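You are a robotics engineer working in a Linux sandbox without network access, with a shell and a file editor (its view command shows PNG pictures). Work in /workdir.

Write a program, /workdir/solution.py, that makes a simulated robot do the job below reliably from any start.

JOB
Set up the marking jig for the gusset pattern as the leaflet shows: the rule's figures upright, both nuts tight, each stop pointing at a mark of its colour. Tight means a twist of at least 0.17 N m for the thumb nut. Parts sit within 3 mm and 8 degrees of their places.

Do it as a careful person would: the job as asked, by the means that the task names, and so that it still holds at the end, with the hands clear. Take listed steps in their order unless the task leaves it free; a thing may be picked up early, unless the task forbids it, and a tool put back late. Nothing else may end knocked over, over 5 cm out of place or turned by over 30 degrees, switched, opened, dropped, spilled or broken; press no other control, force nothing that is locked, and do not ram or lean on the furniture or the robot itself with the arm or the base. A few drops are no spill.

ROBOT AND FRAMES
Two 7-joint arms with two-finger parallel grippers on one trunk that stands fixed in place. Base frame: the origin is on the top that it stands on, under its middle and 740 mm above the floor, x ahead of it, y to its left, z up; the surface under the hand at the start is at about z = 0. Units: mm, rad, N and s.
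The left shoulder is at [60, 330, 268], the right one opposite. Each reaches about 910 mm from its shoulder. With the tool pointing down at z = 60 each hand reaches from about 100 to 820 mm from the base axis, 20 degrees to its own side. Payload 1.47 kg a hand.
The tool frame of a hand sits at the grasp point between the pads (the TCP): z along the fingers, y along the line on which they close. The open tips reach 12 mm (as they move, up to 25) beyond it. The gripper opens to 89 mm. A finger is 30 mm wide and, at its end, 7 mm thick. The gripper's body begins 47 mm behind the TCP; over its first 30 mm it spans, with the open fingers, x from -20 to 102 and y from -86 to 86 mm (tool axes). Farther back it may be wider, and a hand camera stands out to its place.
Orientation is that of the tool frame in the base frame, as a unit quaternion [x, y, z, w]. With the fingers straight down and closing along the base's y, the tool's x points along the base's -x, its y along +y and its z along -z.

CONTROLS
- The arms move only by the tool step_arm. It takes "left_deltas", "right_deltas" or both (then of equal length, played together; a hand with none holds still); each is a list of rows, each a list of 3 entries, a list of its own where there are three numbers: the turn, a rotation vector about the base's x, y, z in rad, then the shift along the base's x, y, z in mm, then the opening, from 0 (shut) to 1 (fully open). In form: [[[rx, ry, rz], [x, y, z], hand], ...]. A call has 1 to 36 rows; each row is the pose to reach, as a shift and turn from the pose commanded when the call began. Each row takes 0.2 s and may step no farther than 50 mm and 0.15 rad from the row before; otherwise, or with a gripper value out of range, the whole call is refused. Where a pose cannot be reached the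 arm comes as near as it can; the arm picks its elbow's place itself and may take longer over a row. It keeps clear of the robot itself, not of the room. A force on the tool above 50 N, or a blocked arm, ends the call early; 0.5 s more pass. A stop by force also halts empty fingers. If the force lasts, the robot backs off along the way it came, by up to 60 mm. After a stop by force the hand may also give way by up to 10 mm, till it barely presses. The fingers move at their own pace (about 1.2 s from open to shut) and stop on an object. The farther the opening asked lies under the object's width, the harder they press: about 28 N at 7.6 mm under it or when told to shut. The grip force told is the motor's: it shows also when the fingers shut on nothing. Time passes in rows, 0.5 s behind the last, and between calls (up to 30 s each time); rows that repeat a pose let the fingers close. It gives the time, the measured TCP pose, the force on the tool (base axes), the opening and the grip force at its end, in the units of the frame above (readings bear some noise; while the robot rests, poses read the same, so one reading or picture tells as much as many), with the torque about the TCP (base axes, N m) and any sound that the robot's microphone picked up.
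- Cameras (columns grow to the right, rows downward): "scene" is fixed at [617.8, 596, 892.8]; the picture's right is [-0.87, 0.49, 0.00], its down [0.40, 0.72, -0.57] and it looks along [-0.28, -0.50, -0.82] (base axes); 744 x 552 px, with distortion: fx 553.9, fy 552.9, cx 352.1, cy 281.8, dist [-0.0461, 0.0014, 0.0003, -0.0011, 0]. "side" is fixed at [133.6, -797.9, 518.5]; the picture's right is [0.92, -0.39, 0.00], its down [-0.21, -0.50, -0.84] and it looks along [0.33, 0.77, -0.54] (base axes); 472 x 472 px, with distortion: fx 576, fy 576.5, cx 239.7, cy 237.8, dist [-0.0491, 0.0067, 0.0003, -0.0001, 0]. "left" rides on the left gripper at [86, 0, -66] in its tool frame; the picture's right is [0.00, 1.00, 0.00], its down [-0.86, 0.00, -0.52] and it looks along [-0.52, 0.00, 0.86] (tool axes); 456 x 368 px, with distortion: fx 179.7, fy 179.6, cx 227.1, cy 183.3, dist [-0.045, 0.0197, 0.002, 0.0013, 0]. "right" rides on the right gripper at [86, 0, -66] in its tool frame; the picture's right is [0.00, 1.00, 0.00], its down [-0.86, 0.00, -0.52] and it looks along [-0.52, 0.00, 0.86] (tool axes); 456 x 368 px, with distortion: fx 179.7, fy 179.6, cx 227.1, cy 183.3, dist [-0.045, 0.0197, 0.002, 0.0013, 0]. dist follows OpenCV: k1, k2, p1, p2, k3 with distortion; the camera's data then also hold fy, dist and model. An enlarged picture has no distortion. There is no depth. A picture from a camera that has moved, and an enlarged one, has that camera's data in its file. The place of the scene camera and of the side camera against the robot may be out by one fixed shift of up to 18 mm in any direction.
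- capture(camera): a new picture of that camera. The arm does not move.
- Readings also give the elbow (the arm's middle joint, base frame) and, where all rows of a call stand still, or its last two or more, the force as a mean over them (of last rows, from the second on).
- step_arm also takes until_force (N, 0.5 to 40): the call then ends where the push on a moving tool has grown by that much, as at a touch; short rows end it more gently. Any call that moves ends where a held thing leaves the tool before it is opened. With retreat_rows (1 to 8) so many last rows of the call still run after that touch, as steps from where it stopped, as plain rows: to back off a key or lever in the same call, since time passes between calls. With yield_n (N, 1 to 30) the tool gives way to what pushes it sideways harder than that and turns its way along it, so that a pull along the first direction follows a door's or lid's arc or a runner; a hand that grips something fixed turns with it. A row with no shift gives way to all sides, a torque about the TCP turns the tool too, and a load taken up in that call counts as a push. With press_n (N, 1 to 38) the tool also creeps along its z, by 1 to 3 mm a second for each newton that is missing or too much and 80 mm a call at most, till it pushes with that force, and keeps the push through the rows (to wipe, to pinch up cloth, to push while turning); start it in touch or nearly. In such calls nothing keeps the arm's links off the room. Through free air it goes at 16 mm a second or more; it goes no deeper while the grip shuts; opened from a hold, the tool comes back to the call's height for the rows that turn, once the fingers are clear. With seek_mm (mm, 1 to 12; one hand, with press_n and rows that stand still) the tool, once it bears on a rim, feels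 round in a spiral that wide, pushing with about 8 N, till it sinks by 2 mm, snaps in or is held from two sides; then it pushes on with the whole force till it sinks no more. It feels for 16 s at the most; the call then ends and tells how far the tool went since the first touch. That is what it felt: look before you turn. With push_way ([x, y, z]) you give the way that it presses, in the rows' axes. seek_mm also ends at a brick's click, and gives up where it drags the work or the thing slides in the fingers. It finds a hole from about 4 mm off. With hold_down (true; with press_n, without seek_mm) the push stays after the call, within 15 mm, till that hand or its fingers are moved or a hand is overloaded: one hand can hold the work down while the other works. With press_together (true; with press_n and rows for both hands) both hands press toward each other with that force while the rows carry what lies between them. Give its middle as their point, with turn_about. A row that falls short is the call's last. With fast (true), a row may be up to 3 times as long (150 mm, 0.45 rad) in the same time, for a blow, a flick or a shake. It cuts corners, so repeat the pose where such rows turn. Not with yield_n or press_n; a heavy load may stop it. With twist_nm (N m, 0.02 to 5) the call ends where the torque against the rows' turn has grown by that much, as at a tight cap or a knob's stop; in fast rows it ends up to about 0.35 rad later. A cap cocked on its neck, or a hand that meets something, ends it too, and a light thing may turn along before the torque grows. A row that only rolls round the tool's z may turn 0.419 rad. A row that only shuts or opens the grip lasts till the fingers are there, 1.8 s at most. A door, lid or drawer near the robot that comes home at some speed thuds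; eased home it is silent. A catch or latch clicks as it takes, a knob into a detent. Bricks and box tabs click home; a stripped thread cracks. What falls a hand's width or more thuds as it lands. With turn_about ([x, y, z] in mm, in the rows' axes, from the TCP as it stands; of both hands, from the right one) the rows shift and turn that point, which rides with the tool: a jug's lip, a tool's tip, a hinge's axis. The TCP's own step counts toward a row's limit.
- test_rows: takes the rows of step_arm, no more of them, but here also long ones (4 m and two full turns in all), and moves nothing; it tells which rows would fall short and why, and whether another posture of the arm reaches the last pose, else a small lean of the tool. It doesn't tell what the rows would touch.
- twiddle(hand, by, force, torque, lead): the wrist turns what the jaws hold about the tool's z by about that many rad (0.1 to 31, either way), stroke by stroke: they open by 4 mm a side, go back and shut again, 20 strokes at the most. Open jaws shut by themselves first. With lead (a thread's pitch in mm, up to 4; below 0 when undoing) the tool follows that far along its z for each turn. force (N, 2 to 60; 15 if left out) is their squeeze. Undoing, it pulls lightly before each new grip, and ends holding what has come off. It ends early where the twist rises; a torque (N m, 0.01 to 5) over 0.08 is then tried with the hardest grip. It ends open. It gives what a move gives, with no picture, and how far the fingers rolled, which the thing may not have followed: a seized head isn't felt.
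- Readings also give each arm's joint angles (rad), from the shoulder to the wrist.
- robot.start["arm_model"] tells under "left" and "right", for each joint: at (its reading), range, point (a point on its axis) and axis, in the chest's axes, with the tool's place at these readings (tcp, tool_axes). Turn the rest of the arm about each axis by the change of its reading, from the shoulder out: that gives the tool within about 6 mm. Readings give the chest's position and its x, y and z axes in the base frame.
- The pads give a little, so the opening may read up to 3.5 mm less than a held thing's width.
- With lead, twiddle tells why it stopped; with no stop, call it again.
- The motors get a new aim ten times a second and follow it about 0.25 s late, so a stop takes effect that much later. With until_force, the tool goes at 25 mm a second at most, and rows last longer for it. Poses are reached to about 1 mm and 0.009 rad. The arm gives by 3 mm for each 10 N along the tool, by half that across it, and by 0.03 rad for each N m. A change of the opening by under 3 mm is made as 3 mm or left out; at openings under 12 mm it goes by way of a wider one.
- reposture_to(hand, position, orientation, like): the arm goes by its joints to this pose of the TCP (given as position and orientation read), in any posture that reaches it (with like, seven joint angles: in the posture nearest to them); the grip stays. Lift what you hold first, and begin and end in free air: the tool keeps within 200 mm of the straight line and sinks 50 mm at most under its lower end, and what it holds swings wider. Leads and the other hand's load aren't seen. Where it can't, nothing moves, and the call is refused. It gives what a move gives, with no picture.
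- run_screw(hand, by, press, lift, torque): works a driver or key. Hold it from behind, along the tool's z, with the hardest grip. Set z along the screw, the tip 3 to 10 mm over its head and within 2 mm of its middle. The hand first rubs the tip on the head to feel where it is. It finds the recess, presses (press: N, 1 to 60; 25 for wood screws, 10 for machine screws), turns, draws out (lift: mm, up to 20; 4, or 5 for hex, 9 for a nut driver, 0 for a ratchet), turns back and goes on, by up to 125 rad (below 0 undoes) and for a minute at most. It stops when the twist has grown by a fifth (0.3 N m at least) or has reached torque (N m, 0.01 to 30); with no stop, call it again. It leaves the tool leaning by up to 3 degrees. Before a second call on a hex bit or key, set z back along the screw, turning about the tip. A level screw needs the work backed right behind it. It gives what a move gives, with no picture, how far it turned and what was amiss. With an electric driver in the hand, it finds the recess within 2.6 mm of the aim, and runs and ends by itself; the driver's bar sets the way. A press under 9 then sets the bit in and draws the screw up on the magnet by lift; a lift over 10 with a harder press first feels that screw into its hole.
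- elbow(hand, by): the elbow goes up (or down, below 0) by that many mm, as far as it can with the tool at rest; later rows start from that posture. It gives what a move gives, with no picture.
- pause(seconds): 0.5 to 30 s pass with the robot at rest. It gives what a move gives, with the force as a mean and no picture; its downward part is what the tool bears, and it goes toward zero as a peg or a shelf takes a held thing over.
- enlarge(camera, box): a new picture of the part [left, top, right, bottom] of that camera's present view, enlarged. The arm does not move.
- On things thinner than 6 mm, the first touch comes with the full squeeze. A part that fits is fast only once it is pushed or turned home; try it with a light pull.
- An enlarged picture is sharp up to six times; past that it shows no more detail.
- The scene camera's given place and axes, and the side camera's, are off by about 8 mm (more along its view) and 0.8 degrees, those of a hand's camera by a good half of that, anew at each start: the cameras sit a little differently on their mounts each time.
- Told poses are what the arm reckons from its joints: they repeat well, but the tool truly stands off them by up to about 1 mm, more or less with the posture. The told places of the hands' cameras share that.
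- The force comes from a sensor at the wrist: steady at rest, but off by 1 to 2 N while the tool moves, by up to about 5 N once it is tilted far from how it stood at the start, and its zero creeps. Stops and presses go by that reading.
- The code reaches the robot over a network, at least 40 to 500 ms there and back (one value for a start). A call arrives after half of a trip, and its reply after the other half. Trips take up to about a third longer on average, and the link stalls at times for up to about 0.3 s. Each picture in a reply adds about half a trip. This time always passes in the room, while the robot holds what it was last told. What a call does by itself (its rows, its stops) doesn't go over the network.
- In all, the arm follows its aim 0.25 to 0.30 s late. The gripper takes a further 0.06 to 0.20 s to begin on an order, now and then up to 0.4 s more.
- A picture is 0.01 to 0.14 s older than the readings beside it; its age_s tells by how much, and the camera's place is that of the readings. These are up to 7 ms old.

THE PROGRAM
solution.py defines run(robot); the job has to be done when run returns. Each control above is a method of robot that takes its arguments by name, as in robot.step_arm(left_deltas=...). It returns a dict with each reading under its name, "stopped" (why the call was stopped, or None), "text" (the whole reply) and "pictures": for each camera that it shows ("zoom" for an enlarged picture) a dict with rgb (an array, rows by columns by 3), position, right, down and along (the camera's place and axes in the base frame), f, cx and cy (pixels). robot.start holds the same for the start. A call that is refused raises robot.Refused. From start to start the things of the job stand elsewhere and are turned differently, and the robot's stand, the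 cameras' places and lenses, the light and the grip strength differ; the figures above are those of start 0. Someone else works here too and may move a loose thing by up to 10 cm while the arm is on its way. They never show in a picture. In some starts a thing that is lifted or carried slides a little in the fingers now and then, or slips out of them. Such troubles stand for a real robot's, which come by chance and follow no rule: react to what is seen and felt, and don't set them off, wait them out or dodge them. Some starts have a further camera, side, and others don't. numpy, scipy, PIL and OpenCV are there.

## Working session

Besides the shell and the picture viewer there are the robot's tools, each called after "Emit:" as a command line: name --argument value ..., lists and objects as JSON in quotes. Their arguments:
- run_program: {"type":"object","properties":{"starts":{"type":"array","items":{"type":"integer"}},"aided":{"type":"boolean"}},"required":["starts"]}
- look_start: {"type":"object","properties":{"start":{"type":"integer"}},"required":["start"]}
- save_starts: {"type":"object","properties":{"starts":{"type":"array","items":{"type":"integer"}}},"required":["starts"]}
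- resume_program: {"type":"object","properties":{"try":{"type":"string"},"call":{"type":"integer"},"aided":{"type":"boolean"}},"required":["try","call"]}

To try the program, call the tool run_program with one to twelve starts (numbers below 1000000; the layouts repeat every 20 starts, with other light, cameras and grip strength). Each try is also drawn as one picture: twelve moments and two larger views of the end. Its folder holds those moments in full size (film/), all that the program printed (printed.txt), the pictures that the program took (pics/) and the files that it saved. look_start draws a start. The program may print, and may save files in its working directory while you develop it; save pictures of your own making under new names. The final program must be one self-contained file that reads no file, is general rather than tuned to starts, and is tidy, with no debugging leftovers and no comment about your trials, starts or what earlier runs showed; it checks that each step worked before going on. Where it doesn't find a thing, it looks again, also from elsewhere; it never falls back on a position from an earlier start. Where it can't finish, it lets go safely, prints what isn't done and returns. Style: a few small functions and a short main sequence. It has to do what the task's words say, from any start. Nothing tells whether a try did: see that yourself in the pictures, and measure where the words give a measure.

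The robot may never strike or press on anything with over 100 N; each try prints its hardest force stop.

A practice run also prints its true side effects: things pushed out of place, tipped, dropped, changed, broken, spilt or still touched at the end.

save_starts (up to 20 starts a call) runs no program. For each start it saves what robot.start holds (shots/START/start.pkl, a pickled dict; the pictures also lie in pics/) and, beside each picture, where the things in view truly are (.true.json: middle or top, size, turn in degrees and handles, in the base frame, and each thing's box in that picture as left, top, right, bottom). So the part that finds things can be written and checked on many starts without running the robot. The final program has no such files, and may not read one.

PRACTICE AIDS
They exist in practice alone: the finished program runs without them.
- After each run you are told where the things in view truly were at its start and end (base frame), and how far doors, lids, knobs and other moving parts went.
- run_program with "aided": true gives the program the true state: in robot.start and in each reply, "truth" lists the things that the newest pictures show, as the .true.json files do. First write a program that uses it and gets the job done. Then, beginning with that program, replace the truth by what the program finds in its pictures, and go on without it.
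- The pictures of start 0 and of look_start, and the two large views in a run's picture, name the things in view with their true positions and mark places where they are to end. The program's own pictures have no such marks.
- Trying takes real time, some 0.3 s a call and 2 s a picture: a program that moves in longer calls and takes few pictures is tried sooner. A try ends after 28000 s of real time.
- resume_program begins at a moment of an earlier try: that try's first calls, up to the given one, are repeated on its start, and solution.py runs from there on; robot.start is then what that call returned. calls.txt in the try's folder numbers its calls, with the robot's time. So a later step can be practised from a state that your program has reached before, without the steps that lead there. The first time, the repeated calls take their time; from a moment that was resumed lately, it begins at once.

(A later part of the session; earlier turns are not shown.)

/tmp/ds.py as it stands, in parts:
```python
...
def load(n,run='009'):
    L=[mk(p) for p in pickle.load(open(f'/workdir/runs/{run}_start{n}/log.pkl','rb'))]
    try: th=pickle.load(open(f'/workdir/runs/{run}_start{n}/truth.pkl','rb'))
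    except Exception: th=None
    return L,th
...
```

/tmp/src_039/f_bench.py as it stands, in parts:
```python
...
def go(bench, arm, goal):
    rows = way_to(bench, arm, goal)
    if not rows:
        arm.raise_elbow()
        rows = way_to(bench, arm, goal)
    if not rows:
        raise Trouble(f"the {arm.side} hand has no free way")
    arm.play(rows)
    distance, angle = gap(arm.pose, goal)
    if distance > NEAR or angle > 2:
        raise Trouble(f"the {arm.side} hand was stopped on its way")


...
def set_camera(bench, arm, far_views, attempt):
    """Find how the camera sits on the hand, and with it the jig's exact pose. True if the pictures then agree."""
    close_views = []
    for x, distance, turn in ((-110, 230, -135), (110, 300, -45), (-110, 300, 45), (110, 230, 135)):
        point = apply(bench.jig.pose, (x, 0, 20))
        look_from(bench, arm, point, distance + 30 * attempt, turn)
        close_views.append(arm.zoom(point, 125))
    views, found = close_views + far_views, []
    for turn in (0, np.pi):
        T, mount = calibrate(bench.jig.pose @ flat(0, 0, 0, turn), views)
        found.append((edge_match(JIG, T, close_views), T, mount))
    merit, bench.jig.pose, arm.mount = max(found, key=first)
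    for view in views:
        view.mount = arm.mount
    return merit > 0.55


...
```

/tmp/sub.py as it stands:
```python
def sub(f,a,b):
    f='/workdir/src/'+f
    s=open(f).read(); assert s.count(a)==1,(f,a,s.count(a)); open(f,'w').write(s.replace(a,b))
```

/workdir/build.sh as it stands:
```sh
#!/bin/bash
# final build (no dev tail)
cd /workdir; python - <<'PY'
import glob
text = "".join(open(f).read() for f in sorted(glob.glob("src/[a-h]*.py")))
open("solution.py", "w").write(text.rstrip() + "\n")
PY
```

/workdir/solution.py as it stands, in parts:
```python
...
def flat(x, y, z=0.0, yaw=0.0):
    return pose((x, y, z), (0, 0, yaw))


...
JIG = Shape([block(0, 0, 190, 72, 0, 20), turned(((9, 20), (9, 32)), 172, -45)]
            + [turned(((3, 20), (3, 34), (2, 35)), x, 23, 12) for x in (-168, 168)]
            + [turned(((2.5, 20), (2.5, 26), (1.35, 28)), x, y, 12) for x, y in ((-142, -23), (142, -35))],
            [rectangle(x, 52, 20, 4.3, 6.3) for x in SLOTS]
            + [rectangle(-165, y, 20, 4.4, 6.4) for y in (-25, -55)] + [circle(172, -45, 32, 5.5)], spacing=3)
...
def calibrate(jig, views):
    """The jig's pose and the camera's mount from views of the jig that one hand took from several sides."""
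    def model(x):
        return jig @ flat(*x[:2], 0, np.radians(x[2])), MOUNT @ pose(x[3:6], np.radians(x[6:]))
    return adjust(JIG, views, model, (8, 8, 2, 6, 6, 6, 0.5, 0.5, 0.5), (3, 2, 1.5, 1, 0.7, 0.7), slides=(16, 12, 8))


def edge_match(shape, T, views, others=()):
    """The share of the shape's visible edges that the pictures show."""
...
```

```bash
cd /workdir; grep -n "def calibrate" -A60 src/*.py; cat /tmp/t14.py; echo ------; cat /tmp/t15.py; diff -r /tmp/src_039 src
```

```text
src/d_fit.py:99:def calibrate(jig, views):
src/d_fit.py-100-    """The jig's pose and the camera's mount from views of the jig that one hand took from several sides."""
src/d_fit.py-101-    def model(x):
src/d_fit.py-102-        return jig @ flat(*x[:2], 0, np.radians(x[2])), MOUNT @ pose(x[3:6], np.radians(x[6:]))
src/d_fit.py-103-    return adjust(JIG, views, model, (8, 8, 2, 6, 6, 6, 0.5, 0.5, 0.5), (3, 2, 1.5, 1, 0.7, 0.7), slides=(16, 12, 8))
src/d_fit.py-104-
src/d_fit.py-105-
src/d_fit.py-106-def edge_match(shape, T, views, others=()):
src/d_fit.py-107-    """The share of the shape's visible edges that the pictures show."""
src/d_fit.py-108-    merits, weights = [np.zeros(1)], [np.ones(1)]
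src/d_fit.py-109-    for view in views:
src/d_fit.py-110-        points, weight, pixels, normals = outline(shape, T, view, others)
src/d_fit.py-111-        if len(points):
src/d_fit.py-112-            reach = max(1.5, 0.8 * view.f / norm(apply(T, points).mean(0) - view.eye))
src/d_fit.py-113-            merits.append(nearest_edges(view, pixels, normals, reach)[1])
src/d_fit.py-114-            weights.append(weight)
src/d_fit.py-115-    return np.average(np.concatenate(merits), weights=np.concatenate(weights))
src/d_fit.py-116-
src/d_fit.py-117-
exec(open('/tmp/off.py').read())
import os,re,pickle
part=int(sys.argv[1]); seen=set(); jobs=[]
for d in sorted(glob.glob('/workdir/runs/0[23]*_start*')):
    run,n=re.match(r'.*/(\d+)_start(\d+)',d).groups(); n=int(n)
    if n in seen or run<'023' or not os.path.isdir(d+'/pics'): continue
    ks=sorted(int(f.split('_')[0]) for f in os.listdir(d+'/pics') if f.endswith('zoom.png'))[:16]
    if len(ks)<16 or view(run,n,ks[0]).tool[2,3]<370: continue
    seen.add(n); jobs.append((run,n,ks))
out=[]
for run,n,ks in jobs[part::2]:
    def V(ks,grey=None):
        vs=[view(run,n,k) for k in ks]; g=grey_of(vs) if grey is None else grey
        for v in vs: v.grey=g
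        return vs
    A,B=V(ks[:4]),V(ks[4:8]); plan=plan_of(A+B); top=find_table(plan)&(TRUNK.distance(PLAN)>8)
    J=find_rectangle((plan=="pale")*top,190,72); line=f'{run} {n}'
    for ck,fk,far in ((ks[8:12],ks[4:8],B),(ks[12:16],ks[:4],A)):
        close=V(ck,far[0].grey)
        if close[0].tool[2,3]>370: continue
        res=[]; t=time.time()
        for turn in (0,np.pi):
            T,m=calibrate(J@flat(0,0,0,turn),close+far); res.append((edge_match(JIG,T,close),T,m))
        e,T,m=max(res,key=first); D=inv(MOUNT)@m
        out.append((run,n,ck,fk,far[0].grey,J,e,T,m)); J=T
        line+=f" | {e:.2f} {min(r[0] for r in res):.2f} {D[:3,3].round()} {np.degrees(turn_between(np.eye(4),D)).round(1)} {time.time()-t:.0f}s"
    print(line,flush=True); pickle.dump(out,open(f'/tmp/cals{part}.pkl','wb'))
------
exec(open('/tmp/off.py').read())
import pickle
o=pickle.load(open('/tmp/cals0.pkl','rb'))+pickle.load(open('/tmp/cals1.pkl','rb'))
for run,n,ck,fk,grey,J,e,T,m in o:
    if e>0.6: continue
    close=[view(run,n,k,MOUNT,grey) for k in ck]; far=[view(run,n,k,MOUNT,grey) for k in fk]
    print('rough',P(J),'found',P(T))
    for name,J0 in [('again',T)]+[(s,J@flat(0,0,0,np.pi*(abs(yaw_of(inv(J)@T))>1))@flat(*s)) for s in ((6,0),(-6,0),(0,6),(0,-6))]:
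        T2,m2=calibrate(J0,close+far); D=inv(MOUNT)@m2
        print(name,round(edge_match(JIG,T2,close),2),P(T2),D[:3,3].round(1),np.degrees(turn_between(np.eye(4),D)).round(1))
diff -r /tmp/src_039/c_view.py src/c_view.py
56a57,60
>     def burnt_out(self, colour):
>         """Where the picture may have this colour but is too bright to show it: cream then looks pale."""
>         return self.coloured("pale") * (self.smooth.max(2) > 250) if colour == "cream" else np.zeros(self.shades.shape)
> 
diff -r /tmp/src_039/d_search.py src/d_search.py
67c67,68
<     share = region & (plan_of(views, [o for o in others if o.kind or o.shape is LEAFLET]) == kind.colours[0])
---
>     images = [view.coloured(kind.colours[0]) + view.burnt_out(kind.colours[0]) for view in views]
>     share = region & (from_above(views, images, [o for o in others if o.kind or o.shape is LEAFLET], 0.0) > 0)
117c118,119
<             inside.append(np.c_[own + 0.7 * trim, np.tile(weights, 2)][within])
---
>             burnt = sample(view.burnt_out(kind.colours[0]), probes)[0]
>             inside.append(np.c_[own + burnt + 0.7 * trim, np.tile(weights, 2)][within])
```

```bash
cd /workdir; python - <<'EOF'
exec(open('/tmp/sub.py').read())
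sub('f_bench.py','''        T, mount = calibrate(bench.jig.pose @ flat(0, 0, 0, turn), views)
        found.append((edge_match(JIG, T, close_views), T, mount))
''','''        T = bench.jig.pose @ flat(0, 0, 0, turn)
        for _ in range(2):
            T, mount = calibrate(T, views)
            found.append((edge_match(JIG, T, close_views), T, mount))
''')
sub('f_bench.py','return merit > 0.55','return merit > 0.64')
sub('f_bench.py','hand was stopped on its way")','hand was stopped on its way or lost its load")')
EOF
./build.sh; awk 'length>120' solution.py; wc solution.py; cat /tmp/off.py | head -30
python - <<'EOF'
import pickle
o=pickle.load(open('/tmp/cals0.pkl','rb'))+pickle.load(open('/tmp/cals1.pkl','rb'))
print(sorted((round(e,2),run,n) for run,n,ck,fk,grey,J,e,T,m in o)[:12], len(o))
print([(round(e,2),run,n) for run,n,ck,fk,grey,J,e,T,m in o if n in (144,150)])
EOF
```

```text
 2043 12523 96792 solution.py
import sys,time,glob,json
from PIL import Image
exec("".join(open(f).read() for f in sorted(glob.glob('/workdir/src/[a-h]*.py'))))
def view(run,n,k,mount=MOUNT,grey=None,opening=88.8):
    b=f'/workdir/runs/{run}_start{n}/pics/{k:03d}_zoom'
    p=json.load(open(b+'.json')); p['rgb']=np.array(Image.open(b+'.png').convert('RGB'))
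    return View(p,told_camera(p)@inv(MOUNT),mount,opening,grey)
def P(T): return f"{T[:3, 3].round(1)} yaw{np.degrees(yaw_of(T)):.1f} up{np.degrees(np.arccos(T[2, 2].clip(-1, 1))):.0f}"
def draw(v,shape,T,others=()):
    im=v.rgb.copy(); pts,w,px,nr=outline(shape,T,v,others)
    for p in px: cv2.circle(im,tuple(int(round(c)) for c in p),1,(255,0,255),-1)
    return im
def sheet(ims,cols=4,scale=0.7,out='/tmp/m.png'):
    h,w=ims[0].shape[:2]; rows=-(-len(ims)//cols); M=np.zeros((rows*h,cols*w,3),'u1')
    for k,im in enumerate(ims): M[k//cols*h:k//cols*h+h,k%cols*w:k%cols*w+w]=cv2.resize(im,(w,h))
    Image.fromarray(cv2.resize(M,None,fx=scale,fy=scale,interpolation=cv2.INTER_AREA)).save(out)
def pics(run,n):
    import os
    d=f'/workdir/runs/{run}_start{n}/'
    calls=[l.split() for l in open(d+'calls.txt')]
    zs=sorted(int(f.split('_')[0]) for f in os.listdir(d+'pics') if f.endswith('zoom.png'))
    en=[c for c in calls if c[3]=='enlarge']
    return calls,{int(c[0]):z for c,z in zip(en,zs)}
def trace(run,n,t0,t1,minf=0):
    calls,M=pics(run,n); line=''; ks=[]
    for c in calls:
        i=int(c[0])
        if t0<=float(c[1])<=t1:
            if i in M:
                v=view(run,n,M[i])
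[(np.float64(0.53), '039', 150), (np.float64(0.73), '027', 71), (np.float64(0.73), '029', 84), (np.float64(0.74), '026', 54), (np.float64(0.75), '026', 51), (np.float64(0.75), '029', 90), (np.float64(0.76), '026', 51), (np.float64(0.76), '032', 98), (np.float64(0.76), '036', 143), (np.float64(0.77), '023', 31), (np.float64(0.77), '029', 91), (np.float64(0.77), '033', 124)] 184
[(np.float64(0.85), '039', 144), (np.float64(0.83), '039', 144), (np.float64(0.53), '039', 150)]
```

Emit:
run_program --starts '[144,150,154,155,156,157,158,159,160,161,162,163]'

```text
start 144: the program ran to its end; ended at 1833 s after 1076 calls; force stops 0; side effects: none; picture: runs/040_start144/film.png
truly, at the start (base frame, mm): marking jig middle [316.0, 20.0, 18.0], turned -96.0 degrees; gusset pattern middle [332.0, 435.0, 22.0], turned 5.0 degrees; inch rule middle [339.0, 357.0, 23.0], turned 5.0 degrees; end fence middle [267.0, 291.0, 18.0], turned 172.0 degrees; short pencil middle [235.0, 287.0, 61.0], turned -85.0 degrees; try square middle [220.0, -309.0, 17.0], turned -146.0 degrees; brass weight middle [275.0, -422.0, 25.0], turned 52.0 degrees; brass weight middle [378.0, -401.0, 25.0], turned -107.0 degrees; red notch stop middle [323.0, -305.0, 23.0], turned -102.0 degrees; yellow notch stop middle [445.0, -234.0, 25.0], turned -81.0 degrees; red notch stop middle [442.0, -443.0, 16.0], turned 73.0 degrees; blue notch stop middle [370.0, -246.0, 25.0], turned -81.0 degrees; red notch stop middle [486.0, -297.0, 23.0], turned -80.0 degrees; yellow notch stop middle [443.0, -359.0, 23.0], turned 143.0 degrees; blue notch stop middle [547.0, -367.0, 16.0], turned 139.0 degrees; thumb nut middle [414.0, 304.0, 20.0], turned -85.0 degrees
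truly, at the end (base frame, mm): marking jig middle [316.0, 20.0, 18.0], turned -96.0 degrees; gusset pattern middle [293.0, 22.0, 21.0], turned -96.0 degrees; inch rule middle [339.0, 18.0, 22.0], turned -96.0 degrees; end fence middle [292.0, 188.0, 23.0], turned 84.0 degrees; short pencil middle [254.0, -146.0, 60.0], turned -33.0 degrees; try square middle [291.0, -14.0, 32.0], turned -96.0 degrees; brass weight middle [277.0, -85.0, 40.0], turned 107.0 degrees; brass weight middle [298.0, 109.0, 40.0], turned -95.0 degrees; red notch stop middle [368.0, 66.0, 24.0], turned -96.0 degrees; yellow notch stop middle [355.0, -61.0, 24.0], turned -96.0 degrees; red notch stop middle [361.0, -10.0, 24.0], turned -96.0 degrees; blue notch stop middle [351.0, -111.0, 24.0], turned -96.0 degrees; red notch stop middle [375.0, 142.0, 24.0], turned -96.0 degrees; yellow notch stop middle [373.0, 117.0, 24.0], turned -96.0 degrees; blue notch stop middle [363.0, 16.0, 24.0], turned -96.0 degrees; thumb nut middle [355.0, 185.0, 30.0], turned -129.0 degrees
The jig is set up.

start 150: the program ran to its end; ended at 1959 s after 986 calls; force stops 0; side effects: none; picture: runs/040_start150/film.png
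truly, at the start (base frame, mm): marking jig middle [277.0, 141.0, 18.0], turned 166.0 degrees; gusset pattern middle [351.0, 637.0, 22.0], turned -1.0 degrees; inch rule middle [350.0, 559.0, 23.0], turned -1.0 degrees; end fence middle [180.0, 504.0, 21.0], turned -136.0 degrees; short pencil middle [239.0, 500.0, 61.0], turned -91.0 degrees; try square middle [216.0, -99.0, 17.0], turned -91.0 degrees; brass weight middle [204.0, -181.0, 25.0], turned -60.0 degrees; brass weight middle [364.0, -210.0, 25.0], turned -166.0 degrees; red notch stop middle [279.0, -87.0, 23.0], turned -42.0 degrees; yellow notch stop middle [465.0, -56.0, 23.0], turned -112.0 degrees; red notch stop middle [435.0, -213.0, 25.0], turned -91.0 degrees; blue notch stop middle [397.0, -36.0, 20.0], turned 131.0 degrees; red notch stop middle [412.0, -107.0, 23.0], turned 124.0 degrees; yellow notch stop middle [360.0, -162.0, 25.0], turned -91.0 degrees; blue notch stop middle [507.0, -135.0, 16.0], turned 139.0 degrees; thumb nut middle [418.0, 480.0, 14.0], turned -116.0 degrees
truly, at the end (base frame, mm): marking jig middle [277.0, 141.0, 18.0], turned 166.0 degrees; gusset pattern middle [283.0, 163.0, 21.0], turned 166.0 degrees; inch rule middle [271.0, 118.0, 22.0], turned 166.0 degrees; end fence middle [447.0, 139.0, 23.0], turned 165.0 degrees; short pencil middle [121.0, 227.0, 60.0], turned -20.0 degrees; try square middle [244.0, 171.0, 32.0], turned 166.0 degrees; brass weight middle [179.0, 194.0, 40.0], turned -133.0 degrees; brass weight middle [366.0, 146.0, 40.0], turned -119.0 degrees; red notch stop middle [241.0, 101.0, 24.0], turned 166.0 degrees; yellow notch stop middle [364.0, 70.0, 24.0], turned 166.0 degrees; red notch stop middle [388.0, 63.0, 24.0],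 turned 166.0 degrees; blue notch stop middle [266.0, 95.0, 24.0], turned 166.0 degrees; red notch stop middle [315.0, 83.0, 24.0], turned 166.0 degrees; yellow notch stop middle [192.0, 113.0, 24.0], turned 166.0 degrees; blue notch stop middle [143.0, 126.0, 24.0], turned 166.0 degrees; thumb nut middle [108.0, 160.0, 30.0], turned 35.0 degrees
The jig is set up.

start 154: the program ran to its end; ended at 2433 s after 1208 calls; force stops 0; side effects: none; picture: runs/040_start154/film.png
truly, at the start (base frame, mm): marking jig middle [334.0, 176.0, 18.0], turned 175.0 degrees; gusset pattern middle [376.0, 564.0, 22.0], turned 1.0 degrees; inch rule middle [379.0, 486.0, 23.0], turned 1.0 degrees; end fence middle [350.0, 388.0, 20.0], turned 46.0 degrees; short pencil middle [270.0, 423.0, 61.0], turned -89.0 degrees; try square middle [271.0, -135.0, 17.0], turned 95.0 degrees; brass weight middle [297.0, -237.0, 25.0], turned 103.0 degrees; brass weight middle [368.0, -119.0, 25.0], turned -103.0 degrees; red notch stop middle [422.0, -136.0, 25.0], turned -92.0 degrees; yellow notch stop middle [504.0, -68.0, 25.0], turned 35.0 degrees; red notch stop middle [508.0, -282.0, 13.0], turned 69.0 degrees; blue notch stop middle [422.0, -40.0, 16.0], turned -11.0 degrees; red notch stop middle [531.0, -136.0, 23.0], turned 22.0 degrees; yellow notch stop middle [420.0, -186.0, 25.0], turned -92.0 degrees; blue notch stop middle [496.0, -189.0, 25.0], turned -92.0 degrees; thumb nut middle [445.0, 405.0, 16.0], turned -69.0 degrees
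truly, at the end (base frame, mm): marking jig middle [334.0, 176.0, 18.0], turned 175.0 degrees; gusset pattern middle [336.0, 199.0, 21.0], turned 175.0 degrees; inch rule middle [332.0, 152.0, 22.0], turned 175.0 degrees; end fence middle [502.0, 202.0, 23.0], turned -5.0 degrees; short pencil middle [166.0, 235.0, 60.0], turned -38.0 degrees; try square middle [297.0, 199.0, 32.0], turned 175.0 degrees; brass weight middle [228.0, 211.0, 40.0], turned -109.0 degrees; brass weight middle [420.0, 196.0, 40.0], turned -137.0 degrees; red notch stop middle [456.0, 117.0, 24.0], turned 175.0 degrees; yellow notch stop middle [254.0, 135.0, 24.0], turned 175.0 degrees; red notch stop middle [305.0, 130.0, 24.0], turned 175.0 degrees; blue notch stop middle [203.0, 140.0, 24.0], turned 175.0 degrees; red notch stop middle [381.0, 124.0, 24.0], turned 175.0 degrees; yellow notch stop middle [431.0, 119.0, 24.0], turned 176.0 degrees; blue notch stop middle [330.0, 128.0, 24.0], turned 175.0 degrees; thumb nut middle [165.0, 167.0, 30.0], turned 84.0 degrees
Trying again: the left hand was stopped on its way or lost its load.
Trying again: the nut did not come up.
Trying again: the left hand was stopped on its way or lost its load.
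Trying again: the red stop has slipped.
The jig is set up.

start 155: the program ran to its end; ended at 1880 s after 953 calls; force stops 0; side effects: none; picture: runs/040_start155/film.png
truly, at the start (base frame, mm): marking jig middle [350.0, 70.0, 18.0], turned -90.0 degrees; gusset pattern middle [339.0, 492.0, 22.0], turned -14.0 degrees; inch rule middle [320.0, 417.0, 23.0], turned -14.0 degrees; end fence middle [253.0, 393.0, 21.0], turned 84.0 degrees; short pencil middle [198.0, 385.0, 61.0], turned -104.0 degrees; try square middle [193.0, -261.0, 17.0], turned -85.0 degrees; brass weight middle [255.0, -375.0, 25.0], turned 157.0 degrees; brass weight middle [280.0, -245.0, 25.0], turned 119.0 degrees; red notch stop middle [338.0, -258.0, 25.0], turned -85.0 degrees; yellow notch stop middle [479.0, -132.0, 16.0], turned 158.0 degrees; red notch stop middle [460.0, -360.0, 23.0], turned 121.0 degrees; blue notch stop middle [334.0, -208.0, 25.0], turned -85.0 degrees; red notch stop middle [448.0, -226.0, 23.0], turned 5.0 degrees; yellow notch stop middle [296.0, -303.0, 23.0], turned 172.0 degrees; blue notch stop middle [418.0, -301.0, 25.0], turned -85.0 degrees; thumb nut middle [373.0, 341.0, 20.0], turned -104.0 degrees
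truly, at the end (base frame, mm): marking jig middle [350.0, 70.0, 18.0], turned -90.0 degrees; gusset pattern middle [327.0, 70.0, 21.0], turned -90.0 degrees; inch rule middle [373.0, 70.0, 22.0], turned -90.0 degrees; end fence middle [310.0, 235.0, 23.0], turned 90.0 degrees; short pencil middle [305.0, -102.0, 60.0], turned 61.0 degrees; try square middle [330.0, 30.0, 32.0], turned -90.0 degrees; brass weight middle [323.0, -39.0, 40.0], turned -157.0 degrees; brass weight middle [323.0, 154.0, 40.0], turned -44.0 degrees; red notch stop middle [398.0, 197.0, 24.0], turned -90.0 degrees; yellow notch stop middle [398.0, 172.0, 24.0], turned -90.0 degrees; red notch stop middle [397.0, 45.0, 24.0], turned -90.0 degrees; blue notch stop middle [397.0, 70.0, 24.0], turned -90.0 degrees; red notch stop middle [398.0, 121.0, 24.0], turned -90.0 degrees; yellow notch stop middle [398.0, -6.0, 24.0], turned -90.0 degrees; blue notch stop middle [398.0, -56.0, 24.0], turned -90.0 degrees; thumb nut middle [373.0, -98.0, 30.0], turned -101.0 degrees
The jig is set up.

start 156: the program ran to its end; ended at 1814 s after 937 calls; force stops 0; side effects: none; picture: runs/040_start156/film.png
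truly, at the start (base frame, mm): marking jig middle [400.0, 170.0, 18.0], turned -90.0 degrees; gusset pattern middle [345.0, 576.0, 22.0], turned 12.0 degrees; inch rule middle [361.0, 499.0, 23.0], turned 12.0 degrees; end fence middle [353.0, 436.0, 24.0], turned -78.0 degrees; short pencil middle [265.0, 418.0, 61.0], turned -78.0 degrees; try square middle [268.0, -120.0, 17.0], turned -90.0 degrees; brass weight middle [263.0, -221.0, 25.0], turned -90.0 degrees; brass weight middle [338.0, -221.0, 25.0], turned -90.0 degrees; red notch stop middle [365.0, -152.0, 23.0], turned -176.0 degrees; yellow notch stop middle [488.0, -80.0, 25.0], turned -90.0 degrees; red notch stop middle [450.0, -275.0, 16.0], turned 88.0 degrees; blue notch stop middle [412.0, -80.0, 25.0], turned -90.0 degrees; red notch stop middle [556.0, -144.0, 16.0], turned 151.0 degrees; yellow notch stop middle [412.0, -180.0, 25.0], turned -90.0 degrees; blue notch stop middle [519.0, -184.0, 21.0], turned 0.0 degrees; thumb nut middle [473.0, 457.0, 14.0], turned 20.0 degrees
truly, at the end (base frame, mm): marking jig middle [400.0, 170.0, 18.0], turned -90.0 degrees; gusset pattern middle [377.0, 170.0, 21.0], turned -90.0 degrees; inch rule middle [423.0, 170.0, 22.0], turned -90.0 degrees; end fence middle [360.0, 335.0, 23.0], turned 90.0 degrees; short pencil middle [355.0, -2.0, 60.0], turned -164.0 degrees; try square middle [380.0, 130.0, 32.0], turned -90.0 degrees; brass weight middle [374.0, 61.0, 40.0], turned -126.0 degrees; brass weight middle [373.0, 254.0, 40.0], turned -77.0 degrees; red notch stop middle [448.0, 297.0, 24.0], turned -90.0 degrees; yellow notch stop middle [448.0, 94.0, 24.0], turned -90.0 degrees; red notch stop middle [448.0, 221.0, 24.0], turned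 -90.0 degrees; blue notch stop middle [448.0, 170.0, 24.0], turned -90.0 degrees; red notch stop middle [447.0, 145.0, 24.0], turned -90.0 degrees; yellow notch stop middle [447.0, 271.0, 24.0], turned -90.0 degrees; blue notch stop middle [448.0, 43.0, 24.0], turned -90.0 degrees; thumb nut middle [423.0, 338.0, 30.0], turned 97.0 degrees
Trying again: the pattern has slipped.
The jig is set up.

start 157: the program ran to its end; ended at 1847 s after 1024 calls; force stops 0; side effects: none; picture: runs/040_start157/film.png
truly, at the start (base frame, mm): marking jig middle [340.0, 130.0, 18.0], turned 141.0 degrees; gusset pattern middle [295.0, 519.0, 22.0], turned 10.0 degrees; inch rule middle [308.0, 442.0, 23.0], turned 10.0 degrees; end fence middle [252.0, 362.0, 24.0], turned -159.0 degrees; short pencil middle [210.0, 365.0, 61.0], turned -80.0 degrees; try square middle [252.0, -175.0, 17.0], turned -160.0 degrees; brass weight middle [223.0, -299.0, 25.0], turned -76.0 degrees; brass weight middle [296.0, -281.0, 25.0], turned -76.0 degrees; red notch stop middle [346.0, -175.0, 25.0], turned -76.0 degrees; yellow notch stop middle [435.0, -95.0, 20.0], turned 29.0 degrees; red notch stop middle [472.0, -243.0, 23.0], turned -44.0 degrees; blue notch stop middle [334.0, -127.0, 25.0], turned -76.0 degrees; red notch stop middle [420.0, -157.0, 25.0], turned -76.0 degrees; yellow notch stop middle [327.0, -217.0, 23.0], turned 101.0 degrees; blue notch stop middle [412.0, -213.0, 23.0], turned -179.0 degrees; thumb nut middle [347.0, 402.0, 14.0], turned 172.0 degrees
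truly, at the end (base frame, mm): marking jig middle [340.0, 130.0, 18.0], turned 141.0 degrees; gusset pattern middle [354.0, 147.0, 21.0], turned 141.0 degrees; inch rule middle [325.0, 112.0, 22.0], turned 141.0 degrees; end fence middle [493.0, 57.0, 23.0], turned 141.0 degrees; short pencil middle [234.0, 273.0, 60.0], turned -35.0 degrees; try square middle [323.0, 170.0, 32.0], turned 141.0 degrees; brass weight middle [275.0, 218.0, 40.0], turned 108.0 degrees; brass weight middle [423.0, 96.0, 40.0], turned -104.0 degrees; red notch stop middle [409.0, 13.0, 24.0], turned 141.0 degrees; yellow notch stop middle [251.0, 141.0, 24.0], turned 141.0 degrees; red notch stop middle [290.0, 109.0, 24.0], turned 141.0 degrees; blue notch stop middle [310.0, 93.0, 24.0], turned 141.0 degrees; red notch stop middle [350.0, 61.0, 24.0], turned 141.0 degrees; yellow notch stop middle [389.0, 29.0, 24.0], turned 141.0 degrees; blue notch stop middle [211.0, 173.0, 24.0], turned 141.0 degrees; thumb nut middle [195.0, 218.0, 30.0], turned -137.0 degrees
Trying again: the weight did not come up.
The jig is set up.

start 158: the program ran to its end; ended at 1575 s after 872 calls; force stops 0; side effects: none; picture: runs/040_start158/film.png
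truly, at the start (base frame, mm): marking jig middle [361.0, 89.0, 18.0], turned -177.0 degrees; gusset pattern middle [401.0, 600.0, 22.0], turned -6.0 degrees; inch rule middle [393.0, 522.0, 23.0], turned -6.0 degrees; end fence middle [540.0, 376.0, 15.0], turned 1.0 degrees; short pencil middle [277.0, 474.0, 61.0], turned -96.0 degrees; try square middle [247.0, -101.0, 17.0], turned -104.0 degrees; brass weight middle [301.0, -227.0, 25.0], turned -76.0 degrees; brass weight middle [363.0, -239.0, 25.0], turned -2.0 degrees; red notch stop middle [361.0, -101.0, 23.0], turned -114.0 degrees; yellow notch stop middle [536.0, -54.0, 27.0], turned 116.0 degrees; red notch stop middle [452.0, -279.0, 16.0], turned -70.0 degrees; blue notch stop middle [415.0, -33.0, 8.0], turned -13.0 degrees; red notch stop middle [488.0, -130.0, 25.0], turned -90.0 degrees; yellow notch stop middle [333.0, -158.0, 23.0], turned 58.0 degrees; blue notch stop middle [488.0, -180.0, 25.0], turned -90.0 degrees; thumb nut middle [431.0, 434.0, 17.0], turned -54.0 degrees
truly, at the end (base frame, mm): marking jig middle [361.0, 89.0, 18.0], turned -177.0 degrees; gusset pattern middle [359.0, 113.0, 21.0], turned -177.0 degrees; inch rule middle [363.0, 66.0, 22.0], turned -177.0 degrees; end fence middle [524.0, 138.0, 23.0], turned -177.0 degrees; short pencil middle [187.0, 124.0, 60.0], turned -152.0 degrees; try square middle [322.0, 108.0, 32.0], turned -177.0 degrees; brass weight middle [444.0, 121.0, 40.0], turned 47.0 degrees; brass weight middle [252.0, 109.0, 40.0], turned -40.0 degrees; red notch stop middle [490.0, 48.0, 24.0], turned -177.0 degrees; yellow notch stop middle [465.0, 47.0, 24.0], turned -177.0 degrees; red notch stop middle [338.0, 41.0, 24.0], turned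 -177.0 degrees; blue notch stop middle [237.0, 35.0, 24.0], turned -177.0 degrees; red notch stop middle [415.0, 44.0, 24.0], turned -177.0 degrees; yellow notch stop middle [288.0, 38.0, 24.0], turned -177.0 degrees; blue notch stop middle [364.0, 42.0, 24.0], turned -177.0 degrees; thumb nut middle [194.0, 57.0, 30.0], turned 79.0 degrees
The jig is set up.

start 159: the program ran to its end; ended at 1523 s after 848 calls; force stops 0; side effects: none; picture: runs/040_start159/film.png
truly, at the start (base frame, mm): marking jig middle [362.0, 119.0, 18.0], turned 54.0 degrees; gusset pattern middle [323.0, 541.0, 22.0], turned 13.0 degrees; inch rule middle [340.0, 465.0, 23.0], turned 13.0 degrees; end fence middle [209.0, 370.0, 22.0], turned 18.0 degrees; short pencil middle [246.0, 382.0, 61.0], turned -77.0 degrees; try square middle [196.0, -165.0, 17.0], turned -105.0 degrees; brass weight middle [207.0, -275.0, 25.0], turned 62.0 degrees; brass weight middle [370.0, -309.0, 25.0], turned 1.0 degrees; red notch stop middle [284.0, -190.0, 23.0], turned -77.0 degrees; yellow notch stop middle [435.0, -170.0, 25.0], turned -95.0 degrees; red notch stop middle [534.0, -279.0, 16.0], turned 55.0 degrees; blue notch stop middle [360.0, -163.0, 25.0], turned -95.0 degrees; red notch stop middle [431.0, -220.0, 25.0], turned -95.0 degrees; yellow notch stop middle [294.0, -254.0, 23.0], turned 88.0 degrees; blue notch stop middle [540.0, -225.0, 16.0], turned -137.0 degrees; thumb nut middle [398.0, 394.0, 16.0], turned -71.0 degrees
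truly, at the end (base frame, mm): marking jig middle [362.0, 119.0, 18.0], turned 54.0 degrees; gusset pattern middle [381.0, 106.0, 21.0], turned 54.0 degrees; inch rule middle [343.0, 133.0, 22.0], turned 54.0 degrees; end fence middle [296.0, -38.0, 23.0], turned -126.0 degrees; short pencil middle [500.0, 231.0, 60.0], turned -148.0 degrees; try square middle [401.0, 137.0, 32.0], turned 54.0 degrees; brass weight middle [334.0, 34.0, 40.0], turned 147.0 degrees; brass weight middle [448.0, 190.0, 40.0], turned 27.0 degrees; red notch stop middle [249.0, 45.0, 24.0], turned 54.0 degrees; yellow notch stop middle [264.0, 65.0, 24.0], turned 53.0 degrees; red notch stop middle [339.0, 168.0, 24.0], turned 54.0 degrees; blue notch stop middle [324.0, 148.0, 24.0], turned 54.0 degrees; red notch stop middle [293.0, 106.0, 24.0], turned 54.0 degrees; yellow notch stop middle [369.0, 209.0, 24.0], turned 54.0 degrees; blue notch stop middle [399.0, 250.0, 24.0], turned 54.0 degrees; thumb nut middle [244.0, -3.0, 30.0], turned 151.0 degrees
The jig is set up.

start 160: the program ran to its end; ended at 1598 s after 925 calls; force stops 0; side effects: none; picture: runs/040_start160/film.png
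truly, at the start (base frame, mm): marking jig middle [400.0, 20.0, 18.0], turned -90.0 degrees; gusset pattern middle [425.0, 448.0, 22.0], turned -9.0 degrees; inch rule middle [414.0, 371.0, 23.0], turned -9.0 degrees; end fence middle [385.0, 315.0, 24.0], turned -99.0 degrees; short pencil middle [296.0, 328.0, 61.0], turned -99.0 degrees; try square middle [253.0, -263.0, 17.0], turned -127.0 degrees; brass weight middle [250.0, -348.0, 25.0], turned -103.0 degrees; brass weight middle [347.0, -285.0, 25.0], turned -66.0 degrees; red notch stop middle [413.0, -289.0, 25.0], turned -93.0 degrees; yellow notch stop middle [519.0, -257.0, 23.0], turned -72.0 degrees; red notch stop middle [514.0, -400.0, 21.0], turned 177.0 degrees; blue notch stop middle [416.0, -239.0, 25.0], turned -93.0 degrees; red notch stop middle [489.0, -293.0, 25.0], turned -93.0 degrees; yellow notch stop middle [441.0, -369.0, 15.0], turned 145.0 degrees; blue notch stop middle [524.0, -343.0, 23.0], turned 143.0 degrees; thumb nut middle [474.0, 301.0, 20.0], turned -99.0 degrees
truly, at the end (base frame, mm): marking jig middle [400.0, 20.0, 18.0], turned -90.0 degrees; gusset pattern middle [377.0, 20.0, 21.0], turned -90.0 degrees; inch rule middle [423.0, 20.0, 22.0], turned -90.0 degrees; end fence middle [360.0, 185.0, 23.0], turned 90.0 degrees; short pencil middle [355.0, -152.0, 60.0], turned -22.0 degrees; try square middle [379.0, -17.0, 32.0], turned -90.0 degrees; brass weight middle [373.0, -89.0, 40.0], turned -117.0 degrees; brass weight middle [374.0, 104.0, 40.0], turned -19.0 degrees; red notch stop middle [448.0, 147.0, 24.0], turned -89.0 degrees; yellow notch stop middle [447.0, 122.0, 24.0], turned -90.0 degrees; red notch stop middle [447.0, -5.0, 24.0], turned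 -90.0 degrees; blue notch stop middle [447.0, 21.0, 24.0], turned -90.0 degrees; red notch stop middle [448.0, 71.0, 24.0], turned -89.0 degrees; yellow notch stop middle [448.0, -56.0, 24.0], turned -89.0 degrees; blue notch stop middle [448.0, -106.0, 24.0], turned -90.0 degrees; thumb nut middle [423.0, -148.0, 30.0], turned -59.0 degrees
The jig is set up.

start 161: the program ran to its end; ended at 2192 s after 1185 calls; force stops 0; side effects: none; picture: runs/040_start161/film.png
truly, at the start (base frame, mm): marking jig middle [336.0, 23.0, 18.0], turned 24.0 degrees; gusset pattern middle [408.0, 445.0, 22.0], turned -5.0 degrees; inch rule middle [402.0, 367.0, 23.0], turned -5.0 degrees; end fence middle [378.0, 309.0, 24.0], turned -95.0 degrees; short pencil middle [288.0, 316.0, 61.0], turned -95.0 degrees; try square middle [239.0, -220.0, 17.0], turned -123.0 degrees; brass weight middle [212.0, -345.0, 25.0], turned -108.0 degrees; brass weight middle [321.0, -311.0, 25.0], turned -49.0 degrees; red notch stop middle [383.0, -304.0, 25.0], turned -108.0 degrees; yellow notch stop middle [545.0, -202.0, 16.0], turned 175.0 degrees; red notch stop middle [425.0, -422.0, 25.0], turned -108.0 degrees; blue notch stop middle [442.0, -251.0, 23.0], turned -23.0 degrees; red notch stop middle [601.0, -336.0, 8.0], turned -66.0 degrees; yellow notch stop middle [394.0, -390.0, 23.0], turned -34.0 degrees; blue notch stop middle [440.0, -375.0, 25.0], turned -108.0 degrees; thumb nut middle [482.0, 298.0, 15.0], turned 41.0 degrees
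truly, at the end (base frame, mm): marking jig middle [336.0, 24.0, 18.0], turned 23.0 degrees; gusset pattern middle [344.0, 3.0, 21.0], turned 23.0 degrees; inch rule middle [327.0, 45.0, 22.0], turned 23.0 degrees; end fence middle [199.0, -78.0, 23.0], turned -157.0 degrees; short pencil middle [512.0, 50.0, 60.0], turned 163.0 degrees; try square middle [379.0, 20.0, 32.0], turned 23.0 degrees; brass weight middle [269.0, -34.0, 40.0], turned -72.0 degrees; brass weight middle [446.0, 43.0, 40.0], turned -38.0 degrees; red notch stop middle [270.0, 48.0, 24.0], turned 23.0 degrees; yellow notch stop middle [387.0, 98.0, 24.0], turned 23.0 degrees; red notch stop middle [200.0, 18.0, 24.0], turned 23.0 degrees; blue notch stop middle [317.0, 68.0, 24.0], turned 23.0 degrees; red notch stop middle [341.0, 78.0, 24.0], turned 24.0 degrees; yellow notch stop middle [224.0, 28.0, 24.0], turned 24.0 degrees; blue notch stop middle [433.0, 117.0, 24.0], turned 23.0 degrees; thumb nut middle [481.0, 111.0, 30.0], turned 4.0 degrees
Trying again: the left hand was stopped on its way or lost its load.
Trying again: the left hand was stopped on its way or lost its load.
Trying again: the fingers don't get around the weight.
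The jig is set up.

start 162: the program ran to its end; ended at 2045 s after 1057 calls; force stops 0; side effects: none; picture: runs/040_start162/film.png
truly, at the start (base frame, mm): marking jig middle [332.0, 148.0, 18.0], turned 155.0 degrees; gusset pattern middle [364.0, 541.0, 22.0], turned -9.0 degrees; inch rule middle [352.0, 464.0, 23.0], turned -9.0 degrees; end fence middle [275.0, 394.0, 21.0], turned 81.0 degrees; short pencil middle [234.0, 422.0, 61.0], turned -99.0 degrees; try square middle [226.0, -222.0, 17.0], turned -81.0 degrees; brass weight middle [236.0, -322.0, 25.0], turned -81.0 degrees; brass weight middle [316.0, -269.0, 25.0], turned 74.0 degrees; red notch stop middle [326.0, -213.0, 23.0], turned -74.0 degrees; yellow notch stop middle [437.0, -89.0, 16.0], turned -148.0 degrees; red notch stop middle [445.0, -318.0, 23.0], turned 53.0 degrees; blue notch stop middle [362.0, -160.0, 25.0], turned -81.0 degrees; red notch stop middle [546.0, -150.0, 16.0], turned 104.0 degrees; yellow notch stop middle [378.0, -259.0, 25.0], turned -81.0 degrees; blue notch stop middle [453.0, -247.0, 25.0], turned -81.0 degrees; thumb nut middle [383.0, 355.0, 12.0], turned 171.0 degrees
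truly, at the end (base frame, mm): marking jig middle [332.0, 148.0, 18.0], turned 155.0 degrees; gusset pattern middle [342.0, 169.0, 21.0], turned 155.0 degrees; inch rule middle [323.0, 127.0, 22.0], turned 155.0 degrees; end fence middle [498.0, 114.0, 23.0], turned 155.0 degrees; short pencil middle [195.0, 262.0, 60.0], turned -49.0 degrees; try square middle [306.0, 182.0, 32.0], turned 155.0 degrees; brass weight middle [246.0, 218.0, 40.0], turned -121.0 degrees; brass weight middle [422.0, 135.0, 40.0], turned -170.0 degrees; red notch stop middle [426.0, 50.0, 24.0], turned 155.0 degrees; yellow notch stop middle [243.0, 137.0, 24.0], turned 155.0 degrees; red notch stop middle [288.0, 116.0, 24.0], turned 155.0 degrees; blue notch stop middle [312.0, 105.0, 24.0], turned 155.0 degrees; red notch stop middle [358.0, 83.0, 24.0], turned 155.0 degrees; yellow notch stop middle [404.0, 62.0, 24.0], turned 155.0 degrees; blue notch stop middle [196.0, 159.0, 24.0], turned 155.0 degrees; thumb nut middle [170.0, 199.0, 30.0], turned -120.0 degrees
The jig is set up.

start 163: the program ran to its end; ended at 2754 s after 1268 calls; force stops 0; side effects: none; picture: runs/040_start163/film.png
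truly, at the start (base frame, mm): marking jig middle [363.0, 258.0, 18.0], turned 3.0 degrees; gusset pattern middle [336.0, 600.0, 22.0], turned 0.0 degrees; inch rule middle [336.0, 522.0, 23.0], turned 0.0 degrees; end fence middle [316.0, 462.0, 24.0], turned -90.0 degrees; short pencil middle [226.0, 462.0, 61.0], turned -90.0 degrees; try square middle [248.0, -90.0, 17.0], turned 0.0 degrees; brass weight middle [418.0, -167.0, 25.0], turned 116.0 degrees; brass weight middle [325.0, -176.0, 25.0], turned 9.0 degrees; red notch stop middle [337.0, -51.0, 23.0], turned 180.0 degrees; yellow notch stop middle [429.0, 12.0, 23.0], turned -162.0 degrees; red notch stop middle [529.0, -209.0, 8.0], turned 6.0 degrees; blue notch stop middle [349.0, -16.0, 15.0], turned 4.0 degrees; red notch stop middle [424.0, -35.0, 15.0], turned -15.0 degrees; yellow notch stop middle [402.0, -109.0, 25.0], turned -80.0 degrees; blue notch stop middle [564.0, -78.0, 8.0], turned 67.0 degrees; thumb nut middle [406.0, 462.0, 20.0], turned -90.0 degrees
truly, at the end (base frame, mm): marking jig middle [363.0, 258.0, 18.0], turned 3.0 degrees; gusset pattern middle [363.0, 235.0, 21.0], turned 3.0 degrees; inch rule middle [362.0, 281.0, 22.0], turned 3.0 degrees; end fence middle [200.0, 211.0, 23.0], turned -177.0 degrees; short pencil middle [537.0, 221.0, 60.0], turned 172.0 degrees; try square middle [403.0, 239.0, 32.0], turned 2.0 degrees; brass weight middle [280.0, 227.0, 40.0], turned 73.0 degrees; brass weight middle [472.0, 236.0, 40.0], turned -34.0 degrees; red notch stop middle [234.0, 300.0, 24.0], turned 2.0 degrees; yellow notch stop middle [259.0, 301.0, 24.0], turned 2.0 degrees; red notch stop middle [310.0, 304.0, 24.0], turned 2.0 degrees; blue notch stop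 middle [361.0, 305.0, 24.0], turned 2.0 degrees; red notch stop middle [386.0, 306.0, 24.0], turned 3.0 degrees; yellow notch stop middle [437.0, 309.0, 24.0], turned 3.0 degrees; blue notch stop middle [487.0, 312.0, 24.0], turned 3.0 degrees; thumb nut middle [194.0, 274.0, 30.0], turned -42.0 degrees
Trying again: the try square does not lie as expected.
The jig is set up.
```

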